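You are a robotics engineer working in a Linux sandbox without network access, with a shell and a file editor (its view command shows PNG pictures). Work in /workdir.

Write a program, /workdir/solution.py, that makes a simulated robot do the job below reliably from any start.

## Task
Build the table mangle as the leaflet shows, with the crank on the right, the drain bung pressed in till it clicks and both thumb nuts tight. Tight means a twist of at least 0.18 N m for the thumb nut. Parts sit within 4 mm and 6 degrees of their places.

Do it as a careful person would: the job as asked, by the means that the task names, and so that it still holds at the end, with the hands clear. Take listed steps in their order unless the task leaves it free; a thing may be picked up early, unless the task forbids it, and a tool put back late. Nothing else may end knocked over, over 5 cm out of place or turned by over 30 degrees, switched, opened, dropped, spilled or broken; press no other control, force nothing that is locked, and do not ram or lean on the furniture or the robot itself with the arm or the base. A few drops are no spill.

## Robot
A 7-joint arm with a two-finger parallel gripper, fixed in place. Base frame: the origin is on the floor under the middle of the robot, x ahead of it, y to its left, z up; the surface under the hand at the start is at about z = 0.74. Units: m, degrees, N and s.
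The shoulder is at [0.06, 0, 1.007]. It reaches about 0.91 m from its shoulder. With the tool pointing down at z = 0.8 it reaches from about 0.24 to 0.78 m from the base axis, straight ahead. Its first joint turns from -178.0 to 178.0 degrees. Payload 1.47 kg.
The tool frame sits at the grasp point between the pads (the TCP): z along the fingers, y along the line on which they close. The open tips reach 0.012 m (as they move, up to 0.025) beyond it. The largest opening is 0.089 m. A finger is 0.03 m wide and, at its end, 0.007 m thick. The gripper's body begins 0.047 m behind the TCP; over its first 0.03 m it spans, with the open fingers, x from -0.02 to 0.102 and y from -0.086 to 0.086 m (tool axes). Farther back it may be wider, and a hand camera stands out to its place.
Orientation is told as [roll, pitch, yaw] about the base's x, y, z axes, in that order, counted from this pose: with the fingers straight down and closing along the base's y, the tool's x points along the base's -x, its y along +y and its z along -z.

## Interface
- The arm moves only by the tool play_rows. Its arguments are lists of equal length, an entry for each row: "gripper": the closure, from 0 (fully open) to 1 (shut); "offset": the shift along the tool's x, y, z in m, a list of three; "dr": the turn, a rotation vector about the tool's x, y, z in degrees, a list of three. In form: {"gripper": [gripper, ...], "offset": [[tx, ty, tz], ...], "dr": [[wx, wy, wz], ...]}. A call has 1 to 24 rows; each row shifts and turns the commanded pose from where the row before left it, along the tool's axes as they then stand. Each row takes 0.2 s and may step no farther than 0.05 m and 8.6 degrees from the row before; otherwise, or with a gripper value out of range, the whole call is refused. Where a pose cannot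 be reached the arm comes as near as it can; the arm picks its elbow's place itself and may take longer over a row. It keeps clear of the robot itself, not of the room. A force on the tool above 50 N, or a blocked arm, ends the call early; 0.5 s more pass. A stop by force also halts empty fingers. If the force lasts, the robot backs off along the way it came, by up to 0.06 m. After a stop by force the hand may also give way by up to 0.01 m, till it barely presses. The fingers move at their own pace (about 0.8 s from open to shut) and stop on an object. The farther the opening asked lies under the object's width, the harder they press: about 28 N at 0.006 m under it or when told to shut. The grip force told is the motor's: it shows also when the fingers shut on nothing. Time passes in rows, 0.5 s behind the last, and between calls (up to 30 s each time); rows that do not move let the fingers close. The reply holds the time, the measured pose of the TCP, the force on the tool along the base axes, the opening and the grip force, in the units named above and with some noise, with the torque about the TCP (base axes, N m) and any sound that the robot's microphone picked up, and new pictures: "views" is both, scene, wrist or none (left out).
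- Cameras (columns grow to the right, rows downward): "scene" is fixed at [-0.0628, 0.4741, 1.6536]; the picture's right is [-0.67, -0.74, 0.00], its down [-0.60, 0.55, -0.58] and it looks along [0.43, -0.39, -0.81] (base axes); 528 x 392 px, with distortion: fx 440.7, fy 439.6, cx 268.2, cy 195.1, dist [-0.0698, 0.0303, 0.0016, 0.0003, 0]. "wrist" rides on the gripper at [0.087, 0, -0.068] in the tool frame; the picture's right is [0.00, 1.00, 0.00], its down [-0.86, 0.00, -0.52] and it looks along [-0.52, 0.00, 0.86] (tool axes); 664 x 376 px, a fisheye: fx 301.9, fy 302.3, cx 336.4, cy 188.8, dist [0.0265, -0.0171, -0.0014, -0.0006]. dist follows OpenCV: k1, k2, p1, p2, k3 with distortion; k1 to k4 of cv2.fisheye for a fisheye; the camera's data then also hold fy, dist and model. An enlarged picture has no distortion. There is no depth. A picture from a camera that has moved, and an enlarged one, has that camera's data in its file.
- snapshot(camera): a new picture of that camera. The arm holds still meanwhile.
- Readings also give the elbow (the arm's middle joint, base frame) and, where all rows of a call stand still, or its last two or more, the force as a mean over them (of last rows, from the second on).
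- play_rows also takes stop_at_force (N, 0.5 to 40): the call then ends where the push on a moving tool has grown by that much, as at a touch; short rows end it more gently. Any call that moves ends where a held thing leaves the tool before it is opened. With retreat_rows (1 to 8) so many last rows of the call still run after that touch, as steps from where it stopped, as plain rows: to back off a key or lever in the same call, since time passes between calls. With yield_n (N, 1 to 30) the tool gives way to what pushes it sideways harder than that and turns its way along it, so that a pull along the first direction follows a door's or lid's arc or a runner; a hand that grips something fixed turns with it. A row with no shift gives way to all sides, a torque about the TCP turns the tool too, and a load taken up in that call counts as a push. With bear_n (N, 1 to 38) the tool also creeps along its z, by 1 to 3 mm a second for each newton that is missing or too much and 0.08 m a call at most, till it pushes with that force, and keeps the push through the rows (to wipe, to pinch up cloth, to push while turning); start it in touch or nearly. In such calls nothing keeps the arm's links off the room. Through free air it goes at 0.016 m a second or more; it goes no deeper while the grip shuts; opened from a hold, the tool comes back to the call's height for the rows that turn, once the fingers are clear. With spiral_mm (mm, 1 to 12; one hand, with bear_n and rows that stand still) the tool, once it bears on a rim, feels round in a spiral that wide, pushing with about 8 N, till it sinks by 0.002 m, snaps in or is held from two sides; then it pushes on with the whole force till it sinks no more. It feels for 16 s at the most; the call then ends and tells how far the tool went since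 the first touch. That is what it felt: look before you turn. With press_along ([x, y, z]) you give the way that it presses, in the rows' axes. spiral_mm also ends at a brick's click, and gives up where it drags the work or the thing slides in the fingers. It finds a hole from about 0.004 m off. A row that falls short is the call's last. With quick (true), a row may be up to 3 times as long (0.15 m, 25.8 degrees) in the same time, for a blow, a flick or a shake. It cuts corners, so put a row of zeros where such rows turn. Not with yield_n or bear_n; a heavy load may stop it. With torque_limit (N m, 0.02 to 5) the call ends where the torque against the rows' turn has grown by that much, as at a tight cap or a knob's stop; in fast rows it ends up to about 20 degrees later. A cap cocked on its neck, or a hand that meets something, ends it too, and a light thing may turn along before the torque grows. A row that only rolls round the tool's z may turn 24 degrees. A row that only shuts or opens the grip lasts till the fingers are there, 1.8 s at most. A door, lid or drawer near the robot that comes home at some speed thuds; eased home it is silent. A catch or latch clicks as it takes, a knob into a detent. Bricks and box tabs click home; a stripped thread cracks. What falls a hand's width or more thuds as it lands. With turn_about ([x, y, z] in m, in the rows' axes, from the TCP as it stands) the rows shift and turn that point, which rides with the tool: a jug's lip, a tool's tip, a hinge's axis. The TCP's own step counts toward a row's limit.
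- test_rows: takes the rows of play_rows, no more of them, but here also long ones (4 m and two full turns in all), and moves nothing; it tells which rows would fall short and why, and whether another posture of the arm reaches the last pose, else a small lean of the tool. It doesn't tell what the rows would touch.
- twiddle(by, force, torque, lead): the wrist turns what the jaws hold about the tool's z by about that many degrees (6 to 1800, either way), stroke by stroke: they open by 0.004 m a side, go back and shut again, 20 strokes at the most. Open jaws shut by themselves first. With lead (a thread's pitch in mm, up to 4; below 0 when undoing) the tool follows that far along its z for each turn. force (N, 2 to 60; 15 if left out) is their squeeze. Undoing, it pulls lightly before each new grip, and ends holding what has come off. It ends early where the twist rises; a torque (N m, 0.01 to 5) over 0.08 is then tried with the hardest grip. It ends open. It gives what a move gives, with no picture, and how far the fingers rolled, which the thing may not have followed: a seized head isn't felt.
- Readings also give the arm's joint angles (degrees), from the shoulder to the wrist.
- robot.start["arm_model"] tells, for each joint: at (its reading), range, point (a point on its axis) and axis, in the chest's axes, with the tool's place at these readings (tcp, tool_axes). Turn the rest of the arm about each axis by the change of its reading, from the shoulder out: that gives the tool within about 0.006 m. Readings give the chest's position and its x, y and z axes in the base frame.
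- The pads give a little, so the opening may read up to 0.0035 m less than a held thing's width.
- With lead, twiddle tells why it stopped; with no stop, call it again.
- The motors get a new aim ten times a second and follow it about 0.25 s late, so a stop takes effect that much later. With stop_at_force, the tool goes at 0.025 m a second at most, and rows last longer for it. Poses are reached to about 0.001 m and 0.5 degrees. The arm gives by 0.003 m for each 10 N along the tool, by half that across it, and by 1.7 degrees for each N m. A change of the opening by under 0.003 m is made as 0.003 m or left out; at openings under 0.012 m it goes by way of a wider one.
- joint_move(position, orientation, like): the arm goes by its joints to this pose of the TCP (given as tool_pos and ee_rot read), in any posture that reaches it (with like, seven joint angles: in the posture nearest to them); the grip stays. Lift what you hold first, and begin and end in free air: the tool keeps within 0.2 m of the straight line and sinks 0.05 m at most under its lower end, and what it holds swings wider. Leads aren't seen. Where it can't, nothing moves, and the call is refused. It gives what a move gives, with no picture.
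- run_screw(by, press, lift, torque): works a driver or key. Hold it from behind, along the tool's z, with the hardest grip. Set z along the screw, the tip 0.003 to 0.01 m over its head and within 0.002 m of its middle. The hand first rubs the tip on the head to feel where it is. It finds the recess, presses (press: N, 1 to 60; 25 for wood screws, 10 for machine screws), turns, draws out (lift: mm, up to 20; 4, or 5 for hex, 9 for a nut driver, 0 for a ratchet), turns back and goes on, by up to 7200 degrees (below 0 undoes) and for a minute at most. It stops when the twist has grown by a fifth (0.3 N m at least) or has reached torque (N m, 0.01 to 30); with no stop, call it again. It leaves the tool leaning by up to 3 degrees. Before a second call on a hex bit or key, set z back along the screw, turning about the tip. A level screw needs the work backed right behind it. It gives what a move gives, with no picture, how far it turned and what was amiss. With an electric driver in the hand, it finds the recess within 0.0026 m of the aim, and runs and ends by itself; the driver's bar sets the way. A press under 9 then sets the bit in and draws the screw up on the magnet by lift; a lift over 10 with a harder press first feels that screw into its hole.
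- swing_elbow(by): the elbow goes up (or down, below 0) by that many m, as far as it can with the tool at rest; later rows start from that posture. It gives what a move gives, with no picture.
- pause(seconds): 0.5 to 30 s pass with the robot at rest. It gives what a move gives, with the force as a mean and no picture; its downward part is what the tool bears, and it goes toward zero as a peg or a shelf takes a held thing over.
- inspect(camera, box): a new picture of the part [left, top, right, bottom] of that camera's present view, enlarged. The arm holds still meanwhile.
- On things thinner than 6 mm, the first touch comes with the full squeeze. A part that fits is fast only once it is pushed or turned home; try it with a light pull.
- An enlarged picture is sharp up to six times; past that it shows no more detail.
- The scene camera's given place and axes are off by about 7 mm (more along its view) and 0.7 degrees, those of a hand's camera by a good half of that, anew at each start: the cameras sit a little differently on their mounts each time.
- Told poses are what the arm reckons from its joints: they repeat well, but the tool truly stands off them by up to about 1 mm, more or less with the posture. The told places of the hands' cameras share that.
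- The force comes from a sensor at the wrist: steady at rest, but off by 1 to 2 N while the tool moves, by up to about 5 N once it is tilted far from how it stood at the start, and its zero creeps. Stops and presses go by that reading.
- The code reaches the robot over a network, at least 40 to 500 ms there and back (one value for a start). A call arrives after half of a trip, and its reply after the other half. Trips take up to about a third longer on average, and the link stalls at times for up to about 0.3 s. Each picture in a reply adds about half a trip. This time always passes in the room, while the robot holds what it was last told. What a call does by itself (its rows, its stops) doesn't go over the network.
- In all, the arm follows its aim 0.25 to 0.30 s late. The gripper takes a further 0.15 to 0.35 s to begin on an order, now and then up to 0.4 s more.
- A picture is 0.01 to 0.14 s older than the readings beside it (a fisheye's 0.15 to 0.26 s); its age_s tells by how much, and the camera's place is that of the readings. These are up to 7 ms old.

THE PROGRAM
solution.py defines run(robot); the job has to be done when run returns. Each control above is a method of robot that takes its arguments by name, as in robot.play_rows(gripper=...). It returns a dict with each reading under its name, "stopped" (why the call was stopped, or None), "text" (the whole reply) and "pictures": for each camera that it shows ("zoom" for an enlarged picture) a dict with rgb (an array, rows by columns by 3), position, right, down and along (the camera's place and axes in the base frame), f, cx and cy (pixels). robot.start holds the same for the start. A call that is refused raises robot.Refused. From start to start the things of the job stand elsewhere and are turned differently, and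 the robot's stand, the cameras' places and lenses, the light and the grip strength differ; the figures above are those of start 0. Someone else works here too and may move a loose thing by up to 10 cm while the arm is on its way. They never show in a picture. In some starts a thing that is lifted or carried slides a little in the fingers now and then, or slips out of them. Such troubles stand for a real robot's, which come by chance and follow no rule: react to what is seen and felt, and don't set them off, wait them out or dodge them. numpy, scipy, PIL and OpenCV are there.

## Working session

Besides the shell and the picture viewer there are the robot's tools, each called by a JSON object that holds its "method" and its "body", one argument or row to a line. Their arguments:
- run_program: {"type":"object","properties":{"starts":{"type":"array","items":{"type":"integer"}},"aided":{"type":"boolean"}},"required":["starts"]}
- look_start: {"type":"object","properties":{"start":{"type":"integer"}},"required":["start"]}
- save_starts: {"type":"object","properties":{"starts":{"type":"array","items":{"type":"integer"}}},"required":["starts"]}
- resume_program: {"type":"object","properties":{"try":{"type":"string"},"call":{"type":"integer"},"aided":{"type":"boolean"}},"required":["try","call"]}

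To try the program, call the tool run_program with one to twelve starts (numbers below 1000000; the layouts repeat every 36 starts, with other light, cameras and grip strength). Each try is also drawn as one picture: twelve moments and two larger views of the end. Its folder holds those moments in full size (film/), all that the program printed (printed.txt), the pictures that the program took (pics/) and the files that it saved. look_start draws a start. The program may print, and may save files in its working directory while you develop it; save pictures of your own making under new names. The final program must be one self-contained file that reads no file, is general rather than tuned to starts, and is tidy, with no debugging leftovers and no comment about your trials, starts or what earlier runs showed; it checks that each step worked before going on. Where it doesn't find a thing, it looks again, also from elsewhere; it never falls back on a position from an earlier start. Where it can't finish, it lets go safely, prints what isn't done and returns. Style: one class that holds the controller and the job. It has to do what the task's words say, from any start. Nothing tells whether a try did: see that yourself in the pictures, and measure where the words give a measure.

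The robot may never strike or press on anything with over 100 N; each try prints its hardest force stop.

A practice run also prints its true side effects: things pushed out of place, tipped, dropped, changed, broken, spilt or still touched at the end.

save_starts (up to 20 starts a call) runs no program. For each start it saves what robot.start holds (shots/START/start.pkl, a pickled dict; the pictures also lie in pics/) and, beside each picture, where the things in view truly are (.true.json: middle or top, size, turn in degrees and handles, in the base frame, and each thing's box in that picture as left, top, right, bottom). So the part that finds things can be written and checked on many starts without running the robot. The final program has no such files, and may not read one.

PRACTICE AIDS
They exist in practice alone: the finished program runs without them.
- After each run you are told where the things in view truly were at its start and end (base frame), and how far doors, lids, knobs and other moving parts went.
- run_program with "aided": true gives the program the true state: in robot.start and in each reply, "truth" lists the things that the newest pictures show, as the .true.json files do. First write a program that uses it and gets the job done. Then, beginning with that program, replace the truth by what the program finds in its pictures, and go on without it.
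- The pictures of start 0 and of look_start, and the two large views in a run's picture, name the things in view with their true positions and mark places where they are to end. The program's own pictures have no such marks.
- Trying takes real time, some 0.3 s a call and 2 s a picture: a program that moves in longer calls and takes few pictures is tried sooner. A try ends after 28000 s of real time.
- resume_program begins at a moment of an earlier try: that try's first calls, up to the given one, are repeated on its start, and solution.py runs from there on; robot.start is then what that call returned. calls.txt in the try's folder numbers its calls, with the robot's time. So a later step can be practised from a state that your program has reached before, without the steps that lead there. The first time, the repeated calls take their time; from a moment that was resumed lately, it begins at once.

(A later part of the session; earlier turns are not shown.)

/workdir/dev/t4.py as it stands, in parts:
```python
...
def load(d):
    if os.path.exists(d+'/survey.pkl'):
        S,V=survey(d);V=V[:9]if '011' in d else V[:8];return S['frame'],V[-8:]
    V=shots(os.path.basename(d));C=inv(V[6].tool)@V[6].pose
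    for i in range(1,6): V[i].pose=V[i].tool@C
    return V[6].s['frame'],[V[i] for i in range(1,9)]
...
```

```bash
cd /workdir; cat src/f_job.py src/z_run.py src/d_arm.py
```

```text
    # ------------------------------------------------------------ the leaflet's steps

    def fit_plainly(self, name, seat, grips, entry, slack=1.5, most_lift=0.0, guided=None, rise=40):
        """Installs a part that goes straight down onto its seat; from the height guided on, it cannot stray."""
        def put(plan):
            self.insert(plan, entry, slack if guided is None else guided - plan.lift)
            self.release(plan, rise)
        return self.install(name, seat, grips, put, most_lift)

    def fit_pan(self):
        """The pan comes in from behind, over the guard's sockets and between the posts."""
        def slide_in(plan):
            self.insert(plan, 28, margin=4)
            self.release(plan, 40)

        grips = [grip_of((x * ahead, 0, 6 + abs(lean) / 4), heading, lean, 86, 1.4, abs(x + 26) / 5)
                 for (heading, ahead), x, lean in product(((0, 1), (180, -1)), (-26, -32), (0, -10, 10))]
        self.install("pan", shift(z=13.3), grips, slide_in)

    def fit_bung(self):
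        """The bung topples easily, so a steeply leaning hand takes it as it lies and sets it in."""
        pan = next(part for part in self.parts if part.kind.name == "pan")
        seat = inv(self.frame) @ pan.pose @ shift(*DRAIN, -0.5)
        bung = self.fit_plainly("bung", seat, [grip_of((7, 0, 13.5), 0, 33, 17, 2.5)], 4, 2.5, 3, rise=25)
        self.press_bung(bung)
        if not self.check_seat(bung.kind, seat) or "snap" not in self.heard:
            raise RuntimeError("the bung has not clicked home")

    def press_bung(self, bung):
        """Presses the bung home with an edge of the shut finger tips, leaning away from the post."""
        pushes = []
        for lean in (15, 25, 35):
            push = grip_of((0, 0, 26), 0, lean, 0, 0)
            push.pose = push.pose @ shift(x=-15)
            way = self.best_way(bung, twins(bung.kind, bung.pose), push)
            if way.cost < np.inf:
                pushes.append((way.cost + push.cost, way.pose @ push.pose))
        if not pushes:
            raise RuntimeError("the hand has no room to press the bung")
        goal = min(pushes, key=lambda push: push[0])[1]
        self.set_opening(0)
        self.travel(shift(z=12) @ goal)
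        self.settle(shift(z=7) @ goal, 0.8)
        for force in (28, 40, 40):
            self.sink(self.tool[2, 3] - goal[2, 3] + force / 2, force, pace=1.5)
            if "snap" in self.heard:
                break
        self.rise(30)

    def fit_bearing(self, side):
        """The hand has no room far down the posts, so the bearing slides the last of the way."""
        grips = [grip_of((0, y, 16), 90, lean, 25, play, abs(y) / 8 + 4 - play)
                 for y, lean, play in product((0, -6, 6), (0, -10, 10, -20, 20), (4, 2.5))]
        self.fit_plainly("bearing", shift(side * POST_X, 0, 50), grips, POST_TOP - 50,
                         most_lift=64, guided=95, rise=100)

    def fit_roller(self, name, height, rolls):
        """Sets a roller into the slots; the hand may take it from any of these angles round its axis."""
        def lower(plan):
            self.insert(plan, POST_TOP + 15 - height, 2.5)
            self.release(plan, 60)

        grips = []
        for roll, (heading, ahead), x, z, lean in product(rolls, ((0, 1), (180, -1)), (-26, 0), (-18, -10),
                                                          range(-20, 21, 10)):
            grips.append(grip_of((x * ahead, 0, z), heading, lean, 44, 5, abs(x + 26) / 10 + (z + 18) / 2))
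            grips[-1].pose = spin("x", -roll) @ grips[-1].pose
        seats = [shift(z=height) @ spin("x", roll) for roll in rolls]
        return self.install(name, seats[0], grips, lower, aims=seats)

    def fit_crank_roller(self):
        for part in [part for part in self.parts if part.kind.small and not part.placed]:
            if clearance([(part.kind.model, part.pose)], [(self.crank_room, self.frame)], 1) < 1:
                self.move_aside(part)
        roller = self.fit_roller("crank roller", 69, range(-20, 340, 20))
        for _ in range(3):
            angle = self.crank_angle(roller)
            if abs(angle) < 4 or abs(angle) > 115:
                return
            self.lower_crank(angle)

    def crank_angle(self, roller):
        """Looks how far the handle stands from hanging straight down; toward the back is positive."""
        view = self.look(apply(self.frame, [150, 0, 50]), -85, 20, 260, 90)
        blockers, guesses = self.things(roller), []
        for angle in range(-180, 180, 15):
            pose = self.frame @ shift(z=69) @ spin("x", angle - 90)
            guesses.append(search(self.crank, pose, [view], (2, 0, 0, 9, 0, 0), blockers, self.frame @ shift(z=69),
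                                  rounds=3))
        roller.pose = max(guesses, key=lambda guess: guess[1])[0]
        handle = (inv(self.frame) @ roller.pose)[:3, 1]
        return np.degrees(np.arctan2(handle[1], -handle[2]))

    def lower_crank(self, angle):
        """Eases the handle down with the shut fingers till it hangs as in the leaflet."""
        side = np.sign(angle)
        hand = spin("y", 12) @ hand_at(90) @ shift(z=-tip_reach(0))
        way = [self.frame @ shift(162, side * (21 + CRANK_RADIUS * np.sin(turn)), 62 - CRANK_RADIUS * np.cos(turn)) @ hand
               for turn in np.radians(np.linspace(abs(angle) + 20, 0, 7))]
        self.set_opening(0)
        self.travel(shift(z=20) @ way[0])
        self.play(*way, pace=5, stop_at_force=8)
        self.move(shift(*15 * side * self.frame[:3, 1]) @ self.aim, pace=8)
        self.rise(70)

    def fit_plain_roller(self):
        self.fit_roller("plain roller", 113, (0, -25, 25))

    def fit_block(self, side):
        grips = [grip_of((0, y, 14), 90, lean, 25, play, abs(y) / 4 + 4 - play)
                 for y, lean, play in product((0, -6, 6), (0, -10, 10, -20, 20), (4, 2.5))]
        self.fit_plainly("block", shift(side * POST_X, 0, 124), grips, POST_TOP - 124, most_lift=4, guided=20, rise=60)

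    def fit_spring(self, side):
        grips = [grip_of((x, 0, 16.5), 0, lean, 15.6, 3, abs(x) / 4) for x, lean in product((0, -5, 5), (0, -8, 8))]
        self.fit_plainly("spring", shift(side * POST_X, 0, 148), grips, POST_TOP - 148, most_lift=7.7)

    def fit_bar(self):
        grips = [grip_of((x, 0, z + abs(lean) / 4), 0, lean, 56, 4, abs(x) / 5 + (z + 5) / 2)
                 for x, z, lean in product((0, 15, -15, 30, -30), (-5, 2), range(-40, 41, 10))]
        self.fit_plainly("bar", shift(z=POST_TOP), grips, STUD_TOP - POST_TOP)

    def fit_nut(self, side):
        def screw_on(plan):
            self.insert(plan, STUD_TOP - 190, 2, force=4)
            self.held = None
            plan.part.pose, plan.part.placed = self.frame @ seat, True
            self.tighten()
            self.rise(40)

        seat = shift(side * POST_X, side * STUD_Y, POST_TOP + 12)
        grips = [grip_of((0, 0, 4), 0, 0, 29.5, play, 4 - play) for play in (4, 2.5)]
        self.install("nut", seat, grips, screw_on, aims=[shift(z=7) @ seat])

    def tighten(self):
        """Turns the nut between the fingers till it is tight."""
        for _ in range(3):
            self.read(self.robot.twiddle(by=1800, force=15, torque=NUT_TWIST, lead=1.0))
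            self.aim, self.opening = self.tool, self.gap
            if "torque asked for" in str(self.reply["stopped"]):
                return
        raise RuntimeError("the nut does not tighten")

    def fit_guard(self):
        """The bar is in an upright hand's way, so the guard enters leaning back and slides home."""
        def slip_in(plan):
            def tool_at(x, y, z, lean, drawn=0):
                guard = shift(x, SLOT_Y + y, z) @ spin("x", -lean) @ shift(z=drawn) @ inv(behind) @ plan.seat
                return self.frame @ guard @ inv(plan.part.in_hand)

            self.bring(tool_at(0, 22, 56, 15))
            for x, y in SECOND_TRIES:
                self.move(tool_at(0, 2, 53, 15), pace=10, still=3)
                self.line_up()
                self.settle(tool_at(x, y, 44, 14), 0.35)
                self.play(tool_at(x, y - 0.7, 33, 11.5), pace=2, stop_at_force=5)
                self.check_load()
                if (inv(self.frame) @ self.tool @ plan.part.in_hand)[2, 3] < 36:
                    break
            else:
                raise RuntimeError("the guard does not go in")
            self.held = None
            self.set_opening(12)
            plan.part.pose, plan.part.placed = self.frame @ seat, True
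            drawn = 50 - apply(inv(plan.part.in_hand), [0, 0, tip_reach(self.gap)])[2]
            self.play(tool_at(x, y - 1, 33, 14, drawn), tool_at(x, y - 18, 35.5, 22, drawn),
                      pace=3, still=3, stop_at_force=5)
            self.move(tool_at(x, y + 5, 80, 22, drawn), pace=10)

        seat, behind = shift(0, SLOT_Y, 13), shift(0, SLOT_Y + 27, 48) @ spin("x", -12)
        grips = [grip_of((x, 0, 35), 0, lean, 5, 3.5, abs(x) / 10) for x, lean in product((0, 25, -25), range(-20, 21, 10))]
        self.install("guard", seat, grips, slip_in, aims=[behind])

    def steps(self):
        return [("the drip pan", self.fit_pan, ()),
                ("the drain bung", self.fit_bung, ()),
                ("the left bearing", self.fit_bearing, (-1,)),
                ("the right bearing", self.fit_bearing, (1,)),
                ("the crank roller", self.fit_crank_roller, ()),
                ("the plain roller", self.fit_plain_roller, ()),
                ("the left pressure block", self.fit_block, (-1,)),
                ("the right pressure block", self.fit_block, (1,)),
                ("the left spring", self.fit_spring, (-1,)),
                ("the right spring", self.fit_spring, (1,)),
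                ("the top bar", self.fit_bar, ()),
                ("the left thumb nut", self.fit_nut, (-1,)),
                ("the right thumb nut", self.fit_nut, (1,)),
                ("the splash guard", self.fit_guard, ())]

    def persist(self, step, arguments):
        """Does a step, and after trouble puts things in order and does it again."""
        for attempt in range(TRIES):
            try:
                if attempt:
                    self.clear_hand()
                return step(*arguments)
            except (RuntimeError, self.robot.Refused) as trouble:
                print(f"Trouble: {trouble}.")
        raise RuntimeError("a step went wrong too often")

    def withdraw(self):
        """Leaves the hand empty and high over the table."""
        try:
            self.clear_hand()
        except (RuntimeError, self.robot.Refused) as trouble:
            print(f"Trouble while withdrawing: {trouble}.")

    def build(self):
        steps = self.steps()
        try:
            self.survey()
            while steps:
                self.persist(*steps[0][1:])
                del steps[0]
            print("The mangle is built.")
        except (RuntimeError, self.robot.Refused) as trouble:
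            print(f"Stopped: {trouble}. Not done: {', '.join(name for name, _, _ in steps)}.")
        self.withdraw()


def run(robot):
    cv2.setNumThreads(1)
    MangleBuilder(robot).build()

# ---------------------------------------------------------------- the arm's postures and ways

SHOULDER = np.array([60.0, 0.0, 1007.0])
UPPER_ARM, FOREARM = 297.7, 351.2
CAMERA_PLACE, CAMERA_AXIS = np.array([87.0, 0.0, -68.0]), np.array([-0.518, 0.0, 0.855])
READY_PLACE, READY_JOINTS = (330, 0, 1060), (0, -35, 0, 65, 0, 100, 0)


def posture(tool):
    """The wrist's place (from the shoulder), bend and roll, and the forearm's way, with the elbow up."""
    along = tool[:3, 2]
    flange = tool[:3, 3] - 247 * along - SHOULDER
    forearm = unit(flange * [1, 1, 0] - 100 * UP)
    for _ in range(5):
        outward = unit(forearm - (forearm @ along) * along)
        wrist = flange - 76 * outward
        span = norm(wrist)
        fold = np.arccos(np.clip((span ** 2 + FOREARM ** 2 - UPPER_ARM ** 2) / (2 * span * FOREARM), -1, 1))
        pitch = np.arcsin(wrist[2] / span) - fold - np.radians(12.75)
        forearm = np.cos(pitch) * unit(wrist * [1, 1, 0]) + np.sin(pitch) * UP
    return wrist, angle_between(forearm, along), angle_between(outward, tool[:3, 0]), forearm


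def forearm_pose(tool):
    wrist, _, _, forearm = posture(tool)
    return shift(*SHOULDER + wrist) @ twist(swing(UP, forearm))


def strain(tool):
    """0 for a tool pose that the arm takes with ease, 1 at the edge of what it can take."""
    wrist, bend, roll, _ = posture(tool)
    span, out = norm(wrist), wrist @ unit(tool[:3, 3] * [1, 1, 0])
    return max(0, (span - 590) / 52, (200 - span) / 55, (170 - out) / 90,
               (roll - 100) / 60, (35 - bend) / 22, (bend - 135) / 30)


def effort(tool):
    """The cost of working at a tool pose; the fingers had best close on a level line."""
    return 10 * max(strain(tool), strain(shift(z=40) @ tool)) ** 4 + 6 * abs(tool[2, 1])


def way_out(tool):
    """The direction in which the fingers come off a part: as near to upward as their pads allow."""
    return unit(UP - tool[2, 1] * tool[:3, 1])


def within_reach(tool):
    """The tool pose, drawn toward the robot as far as the arm's length needs."""
    while norm(posture(tool)[0]) > 642 and norm(tool[:2, 3]) > 400:
        tool = shift(*-4 * unit(tool[:3, 3] * [1, 1, 0])) @ tool
    return tool


def hand_at(heading, lean=0.0):
    """Fingers down, the camera toward the heading; a positive lean lowers the camera."""
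    return spin("z", heading) @ spin("y", lean) @ FINGERS_DOWN


def blend(start, goal, count):
    """Poses from start to goal that turn the hand the way round that the wrist allows."""
    leans = [swing(-UP, pose[:3, 2]) for pose in (start, goal)]
    headings = [bearing_of((twist(-lean) @ pose)[:3, 0]) for lean, pose in zip(leans, (start, goal))]
    azimuths = [bearing_of(pose[:3, 3]) for pose in (start, goal)]
    headings = [azimuth + wrap(heading - azimuth) for heading, azimuth in zip(headings, azimuths)]
    ends = np.array([[*pose[:3, 3], *lean, heading] for pose, lean, heading in zip((start, goal), leans, headings)])
    return [shift(*row[:3]) @ twist(row[3:6]) @ hand_at(row[6]) for row in np.linspace(*ends, count)]


def grip_of(at, heading, lean, width, play, cost=0.0):
    """A way to hold a part: the middle of the finger tips at a point, opening by play a side."""
    pose = shift(*at) @ hand_at(heading, lean) @ shift(z=-tip_reach(width))
    return Record(pose=pose, width=width, play=play, cost=cost + abs(lean) / 5)


def hover_over(kind, pose, grip, height):
    """The tool pose on the way to a grip at which the finger tips are that high over the part."""
    tool = pose @ grip.pose
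    up = way_out(tool)
    depth = extent(kind.model, pose, up)[1] - extent(fingers_model(round(grip.width)), tool, up)[0]
    return shift(*(depth + height) * up) @ tool


def twins(kind, pose):
    """The poses that a part's symmetry makes equal to this one."""
    return [pose @ spin("z", turn) for turn in range(0, 360, kind.period or 15)]


def moving_grips(kind, pose):
    """Grips for setting a small resting part down elsewhere, each with the rest it then has.

    The steeply leaning ones (tips) turn it by a quarter turn toward upright on the way.
    """
    upward = max([*pose[:3, :3].T, *-pose[:3, :3].T], key=lambda axis: axis[2])
    pose = twist(swing(upward, UP)) @ pose
    middle, axis = apply(pose, kind.model.middle), pose[:3, 2]
    if abs(axis[2]) < 0.7:
        headings = bearing_of(axis) + np.arange(0, 360, 180 if kind.name == "spring" else 90)
    else:
        headings = bearing_of(pose[:3, 0]) + np.arange(0, 360, 90 if kind.period else 30)
    grips = []
    leans = [(lean, 0) for lean in (0, 8, -8, 16, -16, 28, -28)] + [(35, -90), (-55, 90)]
    for heading, (lean, turn) in product(headings, leans):
        hand = hand_at(heading, lean)
        quarter = twist(-turn * hand[:3, 1])
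        rest = resting(kind.model, quarter @ pose)
        width = np.ptp(extent(kind.model, pose, hand[:3, 1]))
        if turn and (kind.name == "bung" or rest[2, 2] < axis[2] + 0.5):
            continue
        for back, up in product((0, 3, 6) if turn else (0,), (-4, -1, 2)):
            cost = (back + up) / 3 + 4 * abs(axis @ hand[:3, 1])
            grip = grip_of(middle + up * UP + back * quarter[2, :3], heading, lean, width, 3, cost)
            grip.pose, grip.rest, grip.tips = inv(pose) @ grip.pose, rest, bool(turn)
            if lowest_point([(fingers_model(round(width)), rest @ grip.pose)]) > 1:
                grips.append(grip)
    return sorted(grips, key=lambda grip: grip.cost)
```

```bash
cd /workdir; cat src/b_models.py; cat src/h_log.py dev/h_log.py 2>/dev/null
```

```text
# ---------------------------------------------------------------- the kit and the hand

SIDES = (-1, 1)
BOARD_HEIGHT = 749.0
POST_X, POST_TOP, STUD_Y, STUD_TOP = 105.0, 171.0, 20.5, 195.0
DRAIN, SLOT_Y, CRANK_RADIUS = (55.0, -28.0), 57.9, 45.0
RAIL_TOP = 14.0


def frame_solids():
    solids = [block((-125, 125), (-60, 68), (0, 13))]
    post = ((11.45, 13), (28, 13), (28, POST_TOP), (13.45, POST_TOP), (11.45, POST_TOP - 3.2))
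    for s in SIDES:
        solids += [np.array([(s * x, t * y, z) for x in (96, 114) for y, z in post]) for t in SIDES]
        solids += [block((s * 96, s * 114), (-11.45, 11.45), (13, 50)),
                   lathe(((POST_TOP, 3), (STUD_TOP - 1, 3), (STUD_TOP, 2)), at=(s * POST_X, s * STUD_Y, 0)),
                   block((-50, 50), (s * 45, s * 48), (13, 17)),
                   block((s * 90, s * 93), (-20, 20), (13, 17)),
                   block((s * 72, s * 86.3), (50, 54.6), (13, 40)),
                   block((s * 72, s * 86.3), (61.2, 66), (13, 40)),
                   block((s * 86.3, s * 90.7), (50, 66), (13, 37))]
    return solids


def drain_solids():
    return [lathe(((3.5, 5.5), (3.7, 5.5)), at=(*DRAIN, 0))]


def pan_solids():
    solids = [block((-88, 88), (-43, 43), (0, 3.5)), *drain_solids()]
    for s in SIDES:
        solids += [block((-88, 88), (s * 40.6, s * 43), (3.5, 20)),
                   block((s * 85.6, s * 88), (-40.6, 40.6), (3.5, 20))]
    return solids


def bung_solids():
    return [lathe(((4, 8.5), (24, 8.5), (26, 7))), lathe(((0, 2.5), (1, 4), (2.5, 4.8), (4, 5)))]


def flanges(foot, top):
    """The four lips by which a slider embraces the posts."""
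    outline = ((12.5, foot), (12.5, top), (9.55, top), (9.55, foot + 3), (11, foot))
    return [np.array([(s * x, t * y, z) for y in (10.95, 15.4) for x, z in outline])
            for s in SIDES for t in SIDES]


def bearing_solids():
    base = ((9, 0), (10.95, 2.5), (10.95, 14))
    cheek = ((5.5, 14), (10.95, 14), (10.95, 26), (9, 26), (5.5, 21))
    return ([np.array([(x, s * y, z) for x in (-12.5, 12.5) for s in SIDES for y, z in base])]
            + [np.array([(x, s * y, z) for x in (-12.5, 12.5) for y, z in cheek]) for s in SIDES]
            + flanges(0, 26))


def block_solids():
    return [block((-12.4, 12.4), (-10.95, 10.95), (5.8, 24)), block((-8.8, 8.8), (-9, 9), (0, 5.8)),
            lathe(((24, 3.95), (31, 3.95), (33, 2.75)))] + flanges(5.8, 24)


def roller_body():
    return lathe(((-85, 20), (-83, 22), (83, 22), (85, 20)), "x")


def crank_roller_solids():
    return [roller_body(), lathe(((-91, 12), (91, 12)), "x"), lathe(((-116, 5), (134, 5)), "x")]


def crank_solids():
    return [block((134, 138), (-7.6, 52), (-8, 8)), lathe(((138, 7), (171, 7)), "x", at=(0, CRANK_RADIUS, 0))]


def plain_roller_solids():
    return [roller_body(), lathe(((-94, 13), (-92, 15), (92, 15), (94, 13)), "x"),
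            lathe(((-114, 11), (114, 11)), "x")]


def spring_solids():
    bend = [(1.3 * np.cos(a), 6.4 + 1.3 * np.sin(a)) for a in np.radians(range(0, 91, 18))]
    return [lathe([(2.2 - h, r) for h, r in bend] + [(19.6 + h, r) for h, r in bend])]


def bar_solids():
    return [block((-120, 120), (-28, 28), (0, 12))] + [
        lathe(((12, 3.75), (12.2, 3.75)), at=(s * POST_X, s * STUD_Y, 0)) for s in SIDES]


def nut_solids():
    return [lathe(((5, 14.55), (16, 14.55))), lathe(((0, 11), (5, 11))), lathe(((16, 3.15), (16.2, 3.15)))]


def crank_room_solids():
    """Where the crank and the hand that lowers it need the board free."""
    return [block((125, 180), (-25, 85), (0, 80))]


def guard_solids():
    return [block((-85, 85), (-2.5, 2.5), (0, 60))]


def rail_solids():
    """The two strips on the board between which the guard stands at first."""
    return [block((-60, 60), (s * 3, s * 11), (0, RAIL_TOP)) for s in SIDES]


def kit():
    """What is known of each kind of part.

    size, core: of its painted body and its middle. period: the turn about its z that leaves it the same (0: any).
    rests: the ways it can lie, the usual one first. slack: how much higher and more tilted it may lie.
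    flip: a half turn that leaves it looking nearly the same. mark: what then tells its ends apart.
    lost_at: where one of them got out of hand.
    """
    def kind(solids, paint, count, size, period, rests, slack=(0, 0, 0)):
        model = model_of(solids, 0.7 if max(size) < 40 else 2)
        rests = [resting(model, rest) for rest in rests]
        return Record(model=model, paint=paint, count=count, size=np.array(size), period=period, rests=rests,
                      core=model.middle, slack=slack, small=max(size) < 40, flip=None, lost_at=None)

    def rolled(first, last, step):
        return [spin("x", angle) for angle in range(first, last, step)]

    upright, on_side, on_end, upturned = np.eye(4), spin("x", 90), spin("y", 90), spin("x", 180)
    leaning = rolled(-90, 0, 45) + rolled(45, 91, 45)
    kinds = {
        "pan": kind(pan_solids(), "steel", 1, (176, 86, 20), 360, [upright, *leaning], (2, 2, 2)),
        "bung": kind(bung_solids(), "black", 1, (17, 17, 26), 0, [upright, on_end, upturned]),
        "bearing": kind(bearing_solids(), "gold", 2, (25, 28, 26), 180, [upright, on_end, on_side, upturned]),
        "crank roller": kind(crank_roller_solids() + crank_solids(), "cream", 1, (170, 44, 44), 360,
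                             rolled(-19, 341, 36), (6, 8, 2)),
        "plain roller": kind(plain_roller_solids(), "slate", 1, (170, 44, 44), 180, [upright], (7, 0, 2)),
        "block": kind(block_solids(), "black", 2, (25, 28, 30), 180, [upright, on_end, on_side, upturned]),
        "spring": kind(spring_solids(), "wire", 2, (16, 16, 21), 0, [upright, on_end]),
        "bar": kind(bar_solids(), "copper", 1, (240, 56, 12), 180, [upright, *leaning], (9, 3, 4)),
        "nut": kind(nut_solids(), "gold", 2, (29, 29, 16), 0, [upright, upturned, on_end]),
        "guard": kind(guard_solids(), "blue", 1, (170, 5, 60), 180, rolled(0, 180, 30), (2, 5, 1))}
    for name, entry in kinds.items():
        entry.name = name
    kinds["crank roller"].core = np.zeros(3)
    kinds["pan"].flip, kinds["pan"].mark = spin("z", 180), model_of(drain_solids(), 0.7)
    kinds["bung"].flip, kinds["bung"].mark = shift(z=28) @ upturned, kinds["bung"].model
    return kinds


def righted(kind, pose):
    """Of the poses that look alike, the one with the part's y level or its z upward."""
    if kind.name == "plain roller":
        return pose @ spin("x", np.degrees(np.arctan2(-pose[2, 1], pose[2, 2])))
    if kind.period == 0:
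        pose = pose @ spin("z", np.degrees(np.arctan2(pose[2, 1], pose[2, 0])))
    if kind.name in ("guard", "spring") and pose[2, 2] < 0:
        return pose @ shift(z=2 * kind.model.middle[2]) @ spin("y", 180)
    return pose


FULL_OPENING = 88.8


def link_angle(gap):
    """The fingers swing on 55 mm links; this is their angle from the tool's z, in radians."""
    return np.arcsin(gap / 110 - 0.149)


def tip_reach(gap):
    """How far the finger tips stand beyond the TCP."""
    return 55 * np.cos(link_angle(gap)) - 30


@lru_cache(maxsize=None)
def fingers_model(gap):
    half, tip, angle = gap / 2, tip_reach(gap), link_angle(gap) + 0.42
    knuckle = (35 + 60 * np.sin(angle), 60 * np.cos(angle) - 97)
    inner = ((half + 2, tip - 42), (half + 17, tip - 42), (12, -80), (30, -80))
    outer = ((half + 8, tip - 40), (half + 16, tip - 40), knuckle, (46, -98), (36, -98))
    solids = []
    for s in SIDES:
        solids += [block((-15, 15), (s * half, s * (half + 7)), (tip - 42, tip)),
                   block((-15, 15), (s * (half + 7), s * (half + 13.5)), (tip - 42, tip - 11)),
                   np.array([(x, s * y, z) for x in (-15, 15) for y, z in inner]),
                   np.array([(x, s * y, z) for x in (-7, 7) for y, z in outer])]
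    return model_of(solids, 3)


def hand_solids():
    """The gripper's body, the camera on its strut, the box across from it and the wrist."""
    return [np.vstack([block((-20, 32), (-51, 51), [-47]), block((-37, 37), (-50, 50), [-155])]),
            block((74, 112), (-15, 15), (-100, -58)),
            np.vstack([block((84, 92), (-6, 6), (-96, -80)), block((26, 34), (-6, 6), (-142, -124))]),
            block((-57, -28), (-19, 19), (-125, -81)),
            lathe(((-290, 50), (-155, 50)), sides=12)]


def forearm_solids():
    return [lathe(((-260, 70), (30, 70), (55, 40)), sides=12)]


def neighbour_solids():
    """The leaflet behind the board, the basket at its left end and the shelf overhead."""
    return [np.vstack([block((-212, 212), (188, 340), [-9]), block((-212, 212), (333, 345), [280])]),
            block((-680, -418), (-190, 230), (-9, 85)), block((-500, 500), (0, 345), (710, 740))]

import pickle, time, traceback, sys
def fmt(T): return '[%s | %s]'%(' '.join('%.1f'%x for x in T[:3,3]),' '.join('%.1f'%x for x in turn_of(T)))
class Dev(MangleBuilder):
    top=0; npic=0; t_pick=0; path=0; slid=None
    def log(self,*a): print('%5.0f'%self.reply['time'],*a,file=self.out,flush=True)
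    def F(self,T): return fmt(inv(self.frame)@T)
    def read(self,reply):
        p=getattr(self,'tool',None); super().read(reply)
        if p is not None:
            if getattr(self,'held',None): self.top=max(self.top,lowest_point([(self.held.kind.model,self.tool@self.held.in_hand)])-749)
            self.path+=norm((p-self.tool)[:3,3])
            extra=[l for l in reply['text'].split('\n') if l.split(':')[0] not in ('time','tool_pos','ee_rot','ft_force','torque','finger_gap','grip_force','joint angles','elbow','chest position','chest axes','mean force',"joints allow a turn about the tool's z of",'stops so far','hardest press of base, trunk or arm so far') and 'as much as was asked' not in l]
            if extra: self.log('   ROBOT',' / '.join(extra)[:200],self.frame is not None and self.F(self.tool),reply['joint angles'])
    def picture(self,point,radius):
        v=super().picture(point,radius); self.npic+=1; v.n=self.npic
        self.shots.append(dict(n=self.npic,pose=v.pose,tool=self.tool,gap=self.gap,frame=self.frame,held=self.held and (self.held.kind.name,self.held.in_hand),parts=[(p.kind.name,p.pose,p.placed) for p in self.parts if p is not self.held]))
        return v
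    def check_load(self):
        if self.held and self.gap<self.held.width-4: self.log('  SLIP',self.held.kind.name,'after %.1f s, %.0f mm'%(self.reply['time']-self.t_pick,self.path),self.F(self.tool@self.held.in_hand),'call',self.robot.n)
        super().check_load()
    def sink(self,depth,*a,**k):
        r=super().sink(depth,*a,**k); self.log('   sink %.1f left %.1f'%(depth,r),'F',self.force,self.held and self.F(self.tool@self.held.in_hand) or ''); return r
    def settle(self,goal,*a):
        t=self.reply['time'];super().settle(goal,*a)
        if norm(goal[:2,3]-self.tool[:2,3])>0.8: self.log('   settle',(goal[:3,3]-self.tool[:3,3]).round(1),round(self.reply['time']-t))
    def plan(self,*a,**k):
        t=time.time();p=super().plan(*a,**k)
        self.log('  plan',p and ('cost %.1f lift %.1f take %s grip %s'%(p.cost,p.lift,self.F(p.take),fmt(p.grip.pose))),'%.1fs'%(time.time()-t)); return p
    def plan_move(self,part,grips):
        t=time.time();p=super().plan_move(part,grips); self.log('  move aside',self.F(p.take),'->',self.F(p.put),'grip',fmt(p.grip.pose),'%.1fs'%(time.time()-t)); return p
    def sight(self,*a,**k):
        f=super().sight(*a,**k); self.last=f; return f
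    def rise(self,*h):
        if self.held and self.picking: self.t_pick=self.reply['time']; self.path=0; self.top=0; self.picking=False
        super().rise(*h)
    picking=False
    def pick(self,plan):
        self.picking=True; self.doom=None
        super().pick(plan); self.log('  picked pic',self.npic,'merit %.2f firm %.2f'%(self.last.merit,self.last.firm),'moved',fmt(inv(plan.take)@plan.part.pose),'gap %.1f'%self.gap,'F',self.force,'grip',self.reply['grip_force'])
        name=plan.part.kind.name
        if self.fresh and hasattr(plan,'seat') and self.rng.random()<DROPS.get(name,DROPS.get('*',0)):
            self.doom=self.rng.uniform(*DOOM or (40,{'bung':200,'guard':400,'crank roller':850}.get(name,650))); self.fresh=False
    def set_opening(self,o):
        if self.opening<o and self.t_pick: self.log('   carried %.1f s %.0f mm top %.0f'%(self.reply['time']-self.t_pick,self.path,self.top)); self.t_pick=0
        super().set_opening(o)
    def check_hold(self,view):
        h=self.held.in_hand;f=super().check_hold(view);m=shift(*self.held.kind.model.middle)
        d=inv(self.tool)@f.pose
        self.log('   hold',self.held.kind.name,'pic',view.n,'%.2f'%f.support,f.count,((d@m)[:3,3]-(h@m)[:3,3]).round(1),turn_of(d@inv(h)).round(1),'alt %.2f/%.2f'%(self.slid[1].support,self.slid[0].support),((inv(self.tool)@self.slid[0].pose@m)[:3,3]-(h@m)[:3,3]).round(1),turn_of(inv(self.tool)@self.slid[0].pose@inv(h)).round(0)); return f
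    def check_frame(self,view):
        F=self.frame;f=super().check_frame(view); self.log('   frame %.2f'%f.support,f.count,fmt(inv(F)@f.pose)); return f
    def tell_ends(self,part):
        super().tell_ends(part); self.log('  ends pic',self.npic,self.F(part.pose))
    def forget(self,part):
        if part and not part.placed: self.log('  FORGET',part.kind.name,self.F(part.pose),'pic',self.npic,'merit %.2f firm %.2f'%(self.last.merit,self.last.firm))
        super().forget(part)
    def sight_seat(self,kind,seat):
        f=super().sight_seat(kind,seat)
        self.log('  seat',kind.name,'pic',self.npic,'merit %.2f sup %.2f n %d off %.1f'%(f.merit,f.support,f.count,f.off),self.F(f.pose))
        if self.quick: f.merit=1; f.off=0; f.pose=self.frame@shift(z=7)@seat
        self.quick=False
        return f
    quick=False
    def tighten(self):
        if QUICK: self.set_opening(43); self.quick=True; return
        super().tighten(); self.log('  tight',self.F(self.tool),self.reply['text'][-300:].replace('\n',' / '))
    def crank_angle(self,r):
        a=super().crank_angle(r); self.log('  crank %.1f'%a,'pic',self.npic); return a
    def match(self,kind,spot,turn,views,fallen):
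        f=super().match(kind,spot,turn,views,fallen)
        if fallen and f.merit>0.3: self.log('    match',kind.name,'%.2f sup %.2f n %d'%(f.merit,f.support,f.count),self.F(f.pose),'pics',[v.n for v in views])
        return f
    doom=None
    def move(self,*poses,**k):
        if self.held and self.doom is not None:
            d=self.path; last=self.aim
            for i,p in enumerate(poses):
                d+=norm((p-last)[:3,3]); last=p
                if d>self.doom:
                    self.doom=None; o=self.opening; self.play(*poses[:max(i-1,0)] or [self.aim],pace=k.get('pace',45))
                    self.opening=min(self.gap+6,88.8); self.play(*poses[max(i-1,0):i+2],pace=k.get('pace',45)); self.play(still=1); self.log('  FORCED')
                    self.set_opening(max(o-6,0)); self.check_load(); return self.move(*poses[i+1:] or poses[-1:],**k)
        super().move(*poses,**k)
    def take_stock(self,views,kinds,*a,**k):
        t=time.time();n=len(self.parts);super().take_stock(views,kinds,*a,**k)
        self.log('  stock',a,k,[p.kind.name+self.F(p.pose) for p in self.parts[n:]] if n else len(self.parts),'missing',[k.name for k in kinds if self.missing(k)],'%.1fs'%(time.time()-t))
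    def survey(self):
        if RESUME:
            S=pickle.load(open('/workdir/runs/%s/state_%d.pkl'%RESUME,'rb')); self.robot.n=S.pop('n')
            self.parts=[Record(**dict(p,kind=self.kinds[p['kind']])) for p in S.pop('parts')]; self.__dict__.update(S)
            self.stands=[(self.kinds[n].model,p) for n,p in S['stands']]
            if not self.rails: self.rails=[(model_of(rail_solids(),2),shift(*(g.pose-self.frame)[:2,3])@self.frame) for g in self.loose(self.kinds['guard'])]
        else: super().survey(); self.log('frame',fmt(self.frame),'camera',fmt(self.camera))
    def steps(self): return super().steps()[RESUME[1] if RESUME else 0:LAST]
    def persist(self,step,args):
        i=[s[1:] for s in MangleBuilder.steps(self)].index((step,args))
        names={id(k.model):n for n,k in self.kinds.items()}
        pickle.dump(dict(n=self.robot.n,parts=[dict(p.__dict__,kind=p.kind.name,views=[]) for p in self.parts],stands=[(names[id(m)],p) for m,p in self.stands],**{k:getattr(self,k) for k in ('frame','wide','camera','opening','aim','heard','rails')}),open('state_%d.pkl'%i,'wb'))
        self.log('==',i,step.__name__,args,'call',self.robot.n,'real %.0f'%(time.time()-self.t0))
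        self.fresh=True
        super().persist(step,args)
class Counted:
    def __init__(self,robot): self.r=robot; self.n=0; self.start=robot.start; self.Refused=robot.Refused
    def __getattr__(self,name):
        def call(**k):
            self.n+=1; return getattr(self.r,name)(**k)
        return call
def run(robot):
    import builtins,resource; cv2.setNumThreads(1)
    robot=Counted(robot)
    if RESUME: robot.start=dict(robot.start,pictures=pickle.load(open('/workdir/shots/0/start.pkl','rb'))['pictures'])
    b=Dev(robot); b.shots=[]; b.t0=time.time(); b.rng=np.random.default_rng(); b.out=open('log.txt','w'); import os; b.log(os.getcwd())
    def say(*a,**k):
        if k: return builtins.print(*a,**k)
        b.log('SAY',*a,'pic',b.npic,'call',robot.n)
        if not str(a[0]).startswith('Trouble'): builtins.print(*a)
    globals()['print']=say
    try: b.build()
    except Exception: traceback.print_exc(file=sys.stdout); traceback.print_exc(file=b.out)
    pickle.dump(b.shots,open('shots.pkl','wb')); b.log('mem',resource.getrusage(resource.RUSAGE_SELF).ru_maxrss//1024,'cpu %.0f'%time.process_time()); b.out.close()
RESUME=None; LAST=99; QUICK=False; DROPS={}; DOOM=None
```

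```bash
cd /workdir; grep -n "bung\|SAY" runs/029_start25/log.txt | cut -c1-220 | head -50; echo; grep -n "fit_nut" runs/029_start23/log.txt; sed -n '/== 12 fit_nut/,$p' runs/029_start23/log.txt | cut -c1-220 | head -70
```

```text
15:   98 == 1 fit_bung () call 48 real 106
21:  130    hold bung pic 17 0.96 281 [ 0.  0. -0.] [-0. -0. -0.] alt 0.96/0.95 [ 0.1 -0.1 -0.1] [-0. -0. -0.]
28:  173    hold bung pic 21 0.96 219 [ 0.1 -0.1  0.1] [ 0. -0.  0.] alt 0.96/0.88 [ 0.7 -0.3 -0.8] [ 0. 12.  0.]
33:  186   seat bung pic 22 merit 1.05 sup 0.86 n 214 off 3.4 [53.9 -31.1 13.2 | 0.1 -0.1 0.6]
34:  186 SAY Trouble: the bung is not in its place. pic 22 call 96
36:  196   seat bung pic 23 merit 1.08 sup 0.88 n 216 off 3.6 [53.8 -31.3 13.2 | 0.1 -0.0 -0.1]
37:  214     match bung 1.05 sup 0.85 n 686 [54.0 -27.8 15.6 | 0.0 0.0 0.6] pics [24, 25, 26, 27]
38:  214   stock () {'fallen': True} ['bung[54.0 -27.8 15.6 | 0.0 0.0 0.6]'] missing [] 1.9s
39:  229   FORGET bung [54.0 -27.8 15.6 | 0.0 0.0 0.6] pic 30 merit 0.57 firm 0.67
40:  229     match bung 1.18 sup 0.89 n 694 [54.0 -27.7 15.7 | 0.0 0.0 -0.7] pics [28, 29, 30]
45:  253   FORGET bung [54.0 -27.7 15.2 | 0.0 0.0 110.2] pic 33 merit 1.05 firm 0.87
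46:  253 SAY Trouble: the fingers met something at the bung. pic 33 call 128
48:  262   seat bung pic 34 merit 1.13 sup 0.91 n 216 off 3.1 [53.8 -30.9 13.2 | -0.0 -0.1 -0.2]
49:  279     match bung 1.05 sup 0.85 n 689 [53.8 -28.0 15.7 | 0.0 0.0 -2.3] pics [35, 36, 37, 38]
50:  279   stock () {'fallen': True} ['bung[53.8 -28.0 15.7 | 0.0 0.0 -2.3]'] missing [] 1.7s
51:  295   FORGET bung [53.8 -28.0 15.7 | 0.0 0.0 -2.3] pic 41 merit 0.63 firm 0.73
52:  295     match bung 1.19 sup 0.90 n 692 [53.6 -27.8 15.7 | 0.0 0.0 -1.4] pics [39, 40, 41]
57:  324    hold bung pic 45 0.96 228 [-0.2  0.  -0.3] [-0.  0.  0.] alt 0.96/0.86 [ 0.6  0.4 -1.4] [-0. 13.  0.]
62:  337   seat bung pic 46 merit 1.06 sup 0.85 n 216 off 3.4 [54.9 -31.3 13.2 | 0.1 -0.0 -0.2]
63:  337 SAY Trouble: the bung is not in its place. pic 46 call 173
65:  346   seat bung pic 47 merit 1.07 sup 0.88 n 216 off 3.4 [55.0 -31.3 13.3 | 0.1 -0.1 -0.2]
66:  363     match bung 1.08 sup 0.88 n 686 [55.0 -28.3 15.8 | 0.0 0.0 6.3] pics [48, 49, 50, 51]
67:  363   stock () {'fallen': True} ['bung[55.0 -28.3 15.8 | 0.0 0.0 6.3]'] missing [] 1.6s
68:  378   FORGET bung [55.0 -28.3 15.8 | 0.0 0.0 6.3] pic 54 merit 0.60 firm 0.65
69:  378     match bung 1.05 sup 0.81 n 695 [55.0 -27.9 16.2 | 0.0 0.0 5.1] pics [52, 53, 54]
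74:  408    hold bung pic 58 0.95 219 [ 0.2 -0.1  0.2] [-0.  0.  0.] alt 0.95/0.85 [ 1.3 -0.  -0.8] [ 0. 14. -0.]
79:  417   seat bung pic 59 merit 1.09 sup 0.88 n 216 off 3.6 [54.6 -31.5 13.3 | 0.1 -0.1 -0.5]
80:  417 SAY Trouble: the bung is not in its place. pic 59 call 216
82:  426   seat bung pic 60 merit 1.04 sup 0.86 n 216 off 3.5 [54.7 -31.4 13.2 | 0.0 -0.1 -0.5]
83:  444     match bung 1.09 sup 0.88 n 686 [54.7 -28.2 15.4 | 0.0 0.0 1.5] pics [61, 62, 63, 64]
84:  444   stock () {'fallen': True} ['bung[54.7 -28.2 15.4 | 0.0 0.0 1.5]'] missing [] 2.0s
85:  459   FORGET bung [54.7 -28.2 15.4 | 0.0 0.0 1.5] pic 67 merit 0.52 firm 0.66
86:  459     match bung 1.21 sup 0.92 n 695 [54.8 -28.1 15.8 | 0.0 0.0 5.1] pics [65, 66, 67]
91:  487    hold bung pic 71 0.93 220 [-0.  -0.1 -0. ] [-0. -0.  0.] alt 0.93/0.94 [ 0.   0.  -0.1] [-0. -0.  0.]
96:  504   seat bung pic 72 merit 1.15 sup 0.93 n 216 off 3.9 [54.8 -31.8 13.2 | 0.1 -0.1 -0.7]
97:  504 SAY Trouble: the bung is not in its place. pic 72 call 262
99:  513   seat bung pic 73 merit 1.04 sup 0.84 n 216 off 4.0 [54.8 -31.9 13.3 | 0.1 -0.1 -0.6]
100:  531     match bung 1.07 sup 0.87 n 689 [55.0 -28.4 15.8 | 0.0 0.0 0.0] pics [74, 75, 76, 77]
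101:  531   stock () {'fallen': True} ['bung[55.0 -28.4 15.8 | 0.0 0.0 0.0]'] missing [] 2.0s
102:  547   FORGET bung [55.0 -28.4 15.8 | 0.0 0.0 0.0] pic 80 merit 0.52 firm 0.65
103:  547     match bung 1.16 sup 0.89 n 694 [55.0 -28.3 16.1 | 0.0 0.0 -1.0] pics [78, 79, 80]
108:  575    hold bung pic 84 0.92 219 [ 0.  -0.1  0.1] [ 0. -0.  0.] alt 0.92/0.93 [ 0.2 -0.1 -0.1] [ 0. -0.  0.]
113:  591   seat bung pic 85 merit 1.12 sup 0.90 n 216 off 3.7 [55.0 -31.5 13.3 | 0.1 -0.1 -0.6]
114:  591 SAY Trouble: the bung is not in its place. pic 85 call 308
116:  600   seat bung pic 86 merit 1.08 sup 0.88 n 216 off 3.7 [55.2 -31.6 13.2 | 0.1 -0.0 0.6]
117:  618     match bung 1.03 sup 0.86 n 688 [55.5 -28.0 15.7 | 0.0 0.0 -9.6] pics [87, 88, 89, 90]
118:  618   stock () {'fallen': True} ['bung[55.5 -28.0 15.7 | 0.0 0.0 -9.6]'] missing [] 2.0s
119:  634   FORGET bung [55.5 -28.0 15.7 | 0.0 0.0 -9.6] pic 93 merit 0.53 firm 0.65
120:  634     match bung 1.20 sup 0.90 n 692 [55.2 -27.8 16.0 | 0.0 0.0 -11.7] pics [91, 92, 93]
124:  658   FORGET bung [55.1 -27.5 15.8 | 0.0 0.0 110.6] pic 96 merit 0.98 firm 0.88

183:  852 == 11 fit_nut (-1,) call 425 real 939
234: 1060 == 12 fit_nut (1,) call 546 real 1145
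 1060 == 12 fit_nut (1,) call 546 real 1145
 1065   plan None 0.7s
 1065 SAY Trouble: the hand has no room to take the nut. pic 125 call 548
 1075   plan None 0.7s
 1075 SAY Trouble: the hand has no room to take the nut. pic 126 call 553
 1085   plan None 0.7s
 1085 SAY Trouble: the hand has no room to take the nut. pic 127 call 558
 1094   plan None 0.7s
 1094 SAY Trouble: the hand has no room to take the nut. pic 128 call 563
 1104   plan None 0.7s
 1104 SAY Trouble: the hand has no room to take the nut. pic 129 call 568
 1114   plan None 0.7s
 1114 SAY Trouble: the hand has no room to take the nut. pic 130 call 573
 1124   plan None 0.8s
 1124 SAY Trouble: the hand has no room to take the nut. pic 131 call 578
 1134   plan None 0.7s
 1134 SAY Trouble: the hand has no room to take the nut. pic 132 call 583
 1134 SAY Stopped: a step went wrong too often. Not done: the right thumb nut, the splash guard. pic 132 call 583
 1141 mem 339 cpu 102
```

```bash
cd /workdir; head -20 runs/029_start22/log.txt | cut -c1-250; head runs/029_start22/calls.txt | cut -c1-400; python3 - <<'E'
import pickle
for s in (22,24,26,27,29,4,23,25):
    S=pickle.load(open(f'/workdir/shots/{s}/start.pkl','rb'))
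    print(s,S['tool_pos'],S['ee_rot'],S['joint angles'],S['elbow'])
print(S['arm_model'])
E
```

```text
    0 /workdir/runs/029_start22
    3 SAY Stopped: it found no way there; nothing moved. Not done: the drip pan, the drain bung, the left bearing, the right bearing, the crank roller, the plain roller, the left pressure block, the right pressure block, the left spring, the right sp
    7 SAY Trouble while withdrawing: it found no way there; nothing moved. pic 0 call 5
    7 mem 339 cpu 1
1 3.4 s play_rows
2 6.2 s play_rows
3 7.4 s play_rows
22 [0.4606, 0.2056, 1.0742] [0.0, 0.0, 0.0] [34.5, -5.7, -6.8, 105.5, -0.7, 80.1, -152.2] [0.082, 0.0081, 1.3038]
24 [0.1067, 0.3961, 1.0673] [-0.1, 0.0, 0.0] [82.7, -15.6, 0.5, 116.5, 0.1, 79.1, -96.9] [0.0559, -0.028, 1.3029]
26 [0.4233, -0.0018, 1.034] [0.5, 0.0, -0.1] [76.5, -49.5, -53.7, 125.1, -37.4, 89.4, -144.7] [0.0539, -0.2072, 1.2211]
27 [0.3616, 0.1241, 1.1222] [0.0, 0.0, 0.1] [65.8, -34.2, -29.2, 117.3, -15.9, 93.2, -140.0] [0.0309, -0.1261, 1.2751]
29 [0.3963, 0.0839, 1.0548] [0.0, 0.0, 0.0] [84.8, -47.2, -48.0, 124.9, -33.1, 90.9, -132.7] [0.0821, -0.194, 1.232]
4 [0.0998, -0.5043, 1.116] [0.0, 0.1, 0.0] [-84.7, 6.6, -0.8, 84.5, 0.0, 88.9, 94.5] [0.0671, -0.0861, 1.2921]
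23 [0.4802, -0.2164, 1.1082] [0.0, 0.0, 0.0] [-27.2, -0.5, 0.0, 94.3, 0.0, 86.2, 152.8] [0.1041, -0.0231, 1.3]
25 [0.0981, -0.456, 1.0587] [0.0, 0.0, 0.1] [-84.7, -4.3, -0.5, 106.6, 0.0, 77.7, 94.7] [0.0621, -0.03, 1.3031]
{'at': [-84.75, -4.29, -0.46, 106.65, 0.0, 77.66, 94.73], 'range': [[-175.0, 175.0], [-116.0, 118.0], [-175.0, 175.0], [-3.0, 181.0], [-175.0, 175.0], [-95.0, 178.0], [-175.0, 175.0]], 'point': [[0.06, 0.0, 0.0], [0.06, 0.0, 0.0], [0.058, 0.0218, 0.2922], [0.0624, -0.0303, 0.2961], [0.0917, -0.3803, 0.2985], [0.0917, -0.3803, 0.2985], [0.0981, -0.456, 0.2015]], 'axis': [[0.0, 0.0, 1.0], [0.9958, 0.0915, 0.0], [-0.0068, 0.0745, 0.9972], [0.9965, 0.0835, 0.0006], [0.0817, -0.9734, -0.2141], [0.9965, 0.0836, 0.0005], [0.0005, 0.0004, -1.0]], 'slides': [False, False, False, False, False, False, False], 'tcp': [0.0982, -0.4559, 0.0517], 'tool_axes': [[-1.0, -0.001, -0.0005], [-0.001, 1.0, 0.0004], [0.0005, 0.0004, -1.0]]}
```

```bash
cd /workdir; sed -n '183,234p' runs/029_start23/log.txt | cut -c1-230
```

```text
  852 == 11 fit_nut (-1,) call 425 real 939
  856   plan cost 1.7 lift 0.0 take [299.1 117.4 -0.0 | 0.0 0.0 73.6] grip [0.0 0.0 28.6 | 180.0 0.0 0.0] 0.1s
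  862    sink 16.8 left 0.0 F [-0.6  0.1 -0.1] 
  866   picked pic 102 merit 0.70 firm 0.66 moved [-0.9 -0.1 -0.1 | 0.0 0.0 0.5] gap 28.8 F [-0.6  0.1 -1.1] grip 18.7
  870    ROBOT heard: thud / stopped in row 16: the held thing left the tool; the commanded pose is now the measured one [-114.9 111.5 123.3 | 142.9 109.4 0.3] [120.6, -25.7, -104.2, 123.3, -31.4, 54.4, 49.7]
  870   SLIP nut after 5.0 s, 448 mm [-114.8 111.6 95.0 | -0.2 -0.1 74.9] call 435
  870   FORGET nut [-114.8 111.6 95.0 | -0.2 -0.1 74.9] pic 102 merit 0.70 firm 0.66
  870 SAY Trouble: the nut slipped out of the fingers. pic 102 call 435
  879    frame 0.78 498 [-0.0 0.6 0.0 | 0.0 0.0 0.1]
  879   seat nut pic 103 merit 0.02 sup 0.17 n 266 off 4.2 [-108.6 -22.6 183.2 | 0.1 0.1 -0.8]
  894     match nut 0.80 sup 0.79 n 739 [-48.3 78.1 3.3 | -2.3 -40.8 -6.3] pics [104, 105, 106, 107]
  894   stock () {'fallen': True} ['nut[-48.3 78.1 3.3 | -2.3 -40.8 -6.3]'] missing [] 1.9s
  909   FORGET nut [-48.3 78.1 3.3 | -2.3 -40.8 -6.3] pic 110 merit 0.71 firm 0.72
  909     match nut 0.37 sup 0.51 n 778 [-56.7 81.3 1.7 | 10.7 -6.9 114.4] pics [108, 109, 110]
  914   plan cost 1.8 lift 0.0 take [360.7 84.0 -0.1 | 0.0 0.0 -1.2] grip [0.0 0.0 28.6 | 180.0 0.0 0.0] 0.7s
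  924    sink 15.8 left 0.0 F [-0.7  0.3 -0.4] 
  927   picked pic 112 merit 0.77 firm 0.73 moved [-1.6 0.1 0.0 | 0.0 0.0 -7.5] gap 29.5 F [-0.8  0.1 -1. ] grip 22.1
  937    hold nut pic 113 0.81 284 [ 0.   0.4 -0.4] [ 0. -0. -0.] alt 0.81/0.82 [ 0.1  0.4 -0.5] [-0. -0. -0.]
  937    frame 0.64 33 [-0.3 -0.8 0.1 | 0.0 0.0 0.0]
  941    sink 9.8 left 4.9 F [-1.4  0.1  0.1] [-105.4 -20.6 192.9 | -0.1 0.0 0.0]
  943    hold nut pic 114 0.82 284 [ 0. -0.  0.] [ 0.  0. -0.] alt 0.82/0.84 [ 0.1 -0.  -0.1] [ 0. -0. -0.]
  943    frame 0.66 32 [-0.3 -1.1 -0.0 | 0.0 0.0 0.0]
  948    sink 10.0 left 4.9 F [-1.3  0.  -0.3] [-105.3 -20.9 192.9 | -0.1 -0.0 0.0]
  949    hold nut pic 115 0.82 284 [ 0. -0. -0.] [-0.  0. -0.] alt 0.82/0.85 [ 0.1 -0.  -0.2] [-0. -0. -0.]
  949    frame 0.62 32 [-0.4 -0.7 0.0 | 0.0 0.0 0.0]
  958    sink 9.1 left 5.7 F [-1.4 -0.1  0.1] [-105.5 -19.9 193.7 | 0.0 -0.0 0.1]
  960    hold nut pic 116 0.81 284 [0. 0. 0.] [-0. -0. -0.] alt 0.81/0.80 [ 0.2  0.  -0.1] [-0. -0. -0.]
  960    frame 0.72 32 [-0.2 -0.9 0.0 | 0.0 0.0 0.0]
  963    sink 10.5 left 4.7 F [-0.9  0.3 -0.6] [-105.1 -21.3 192.7 | -0.0 -0.0 0.1]
  964    hold nut pic 117 0.81 284 [ 0.  -0.1 -0. ] [-0. -0. -0.] alt 0.81/0.81 [ 0.1 -0.1 -0.2] [-0. -0. -0.]
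  964    frame 0.75 32 [-0.4 -1.0 0.0 | 0.0 0.0 0.0]
  972    sink 10.2 left 5.5 F [-0.8  0.2 -0.9] [-103.5 -20.4 193.5 | 0.1 -0.0 0.1]
  974    hold nut pic 118 0.82 266 [ 0.1 -0.  -0.4] [-0.1 -5.7 -0. ] alt 0.66/0.82 [ 0.1 -0.  -0.4] [-0. -6. -0.]
  974    frame 0.65 31 [-0.2 -1.0 -0.0 | 0.0 0.0 0.0]
  976    sink 10.5 left 5.1 F [-1.  -0.4 -0.5] [-106.2 -20.8 193.1 | 0.1 0.1 -0.1]
  978 SAY Trouble: the nut does not go in. pic 118 call 500
  984    hold nut pic 119 0.84 256 [-0.   0.1  0.1] [-0.  0.  0.] alt 0.84/0.81 [-0.2  0.1  0.3] [-0.  0.  0.]
  994    sink 21.0 left 7.3 F [-1.1  0.  -0.3] [359.1 83.5 0.2 | 0.0 -0.2 -9.0]
  994    carried 67.8 s 1503 mm top 210
 1009   plan cost 1.8 lift 0.0 take [359.1 84.2 -0.0 | 0.0 0.0 -8.7] grip [0.0 0.0 28.6 | 180.0 0.0 0.0] 0.8s
 1019    sink 16.2 left 0.0 F [-0.7  0.3 -0.5] 
 1023   picked pic 121 merit 0.88 firm 0.78 moved [-0.1 -1.0 -0.0 | 0.0 0.0 0.2] gap 27.9 F [-0.6 -0.1 -1.2] grip 15.3
 1032    hold nut pic 122 0.83 250 [ 0.   0.4 -0.4] [ 0. -0. -0.] alt 0.83/0.83 [ 0.   0.4 -0.5] [ 0. -1.  0.]
 1032    frame 0.76 33 [-0.2 -0.8 -0.0 | 0.0 0.0 0.0]
 1042    sink 9.8 left 4.3 F [-0.7  0.2 -1.1] [-105.3 -21.2 192.3 | -0.2 -0.2 -0.2]
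 1043    hold nut pic 123 0.80 251 [-0.   0.  -0.1] [0. 0. 0.] alt 0.80/0.83 [-0.   0.  -0.2] [ 0. -1.  0.]
 1043    frame 0.62 34 [-0.2 -0.7 0.1 | 0.0 0.0 0.0]
 1050    sink 10.0 left 0.7 F [-1.   0.5 -0.4] [-105.7 -21.4 188.7 | -0.1 0.1 0.1]
 1050    carried 27.8 s 819 mm top 210
 1060    frame 0.84 552 [0.0 -0.4 -0.0 | 0.0 0.0 0.0]
 1060   seat nut pic 124 merit 0.13 sup 0.27 n 266 off 2.4 [-107.2 -21.2 182.9 | -0.1 -0.2 -0.7]
 1060 == 12 fit_nut (1,) call 546 real 1145
```

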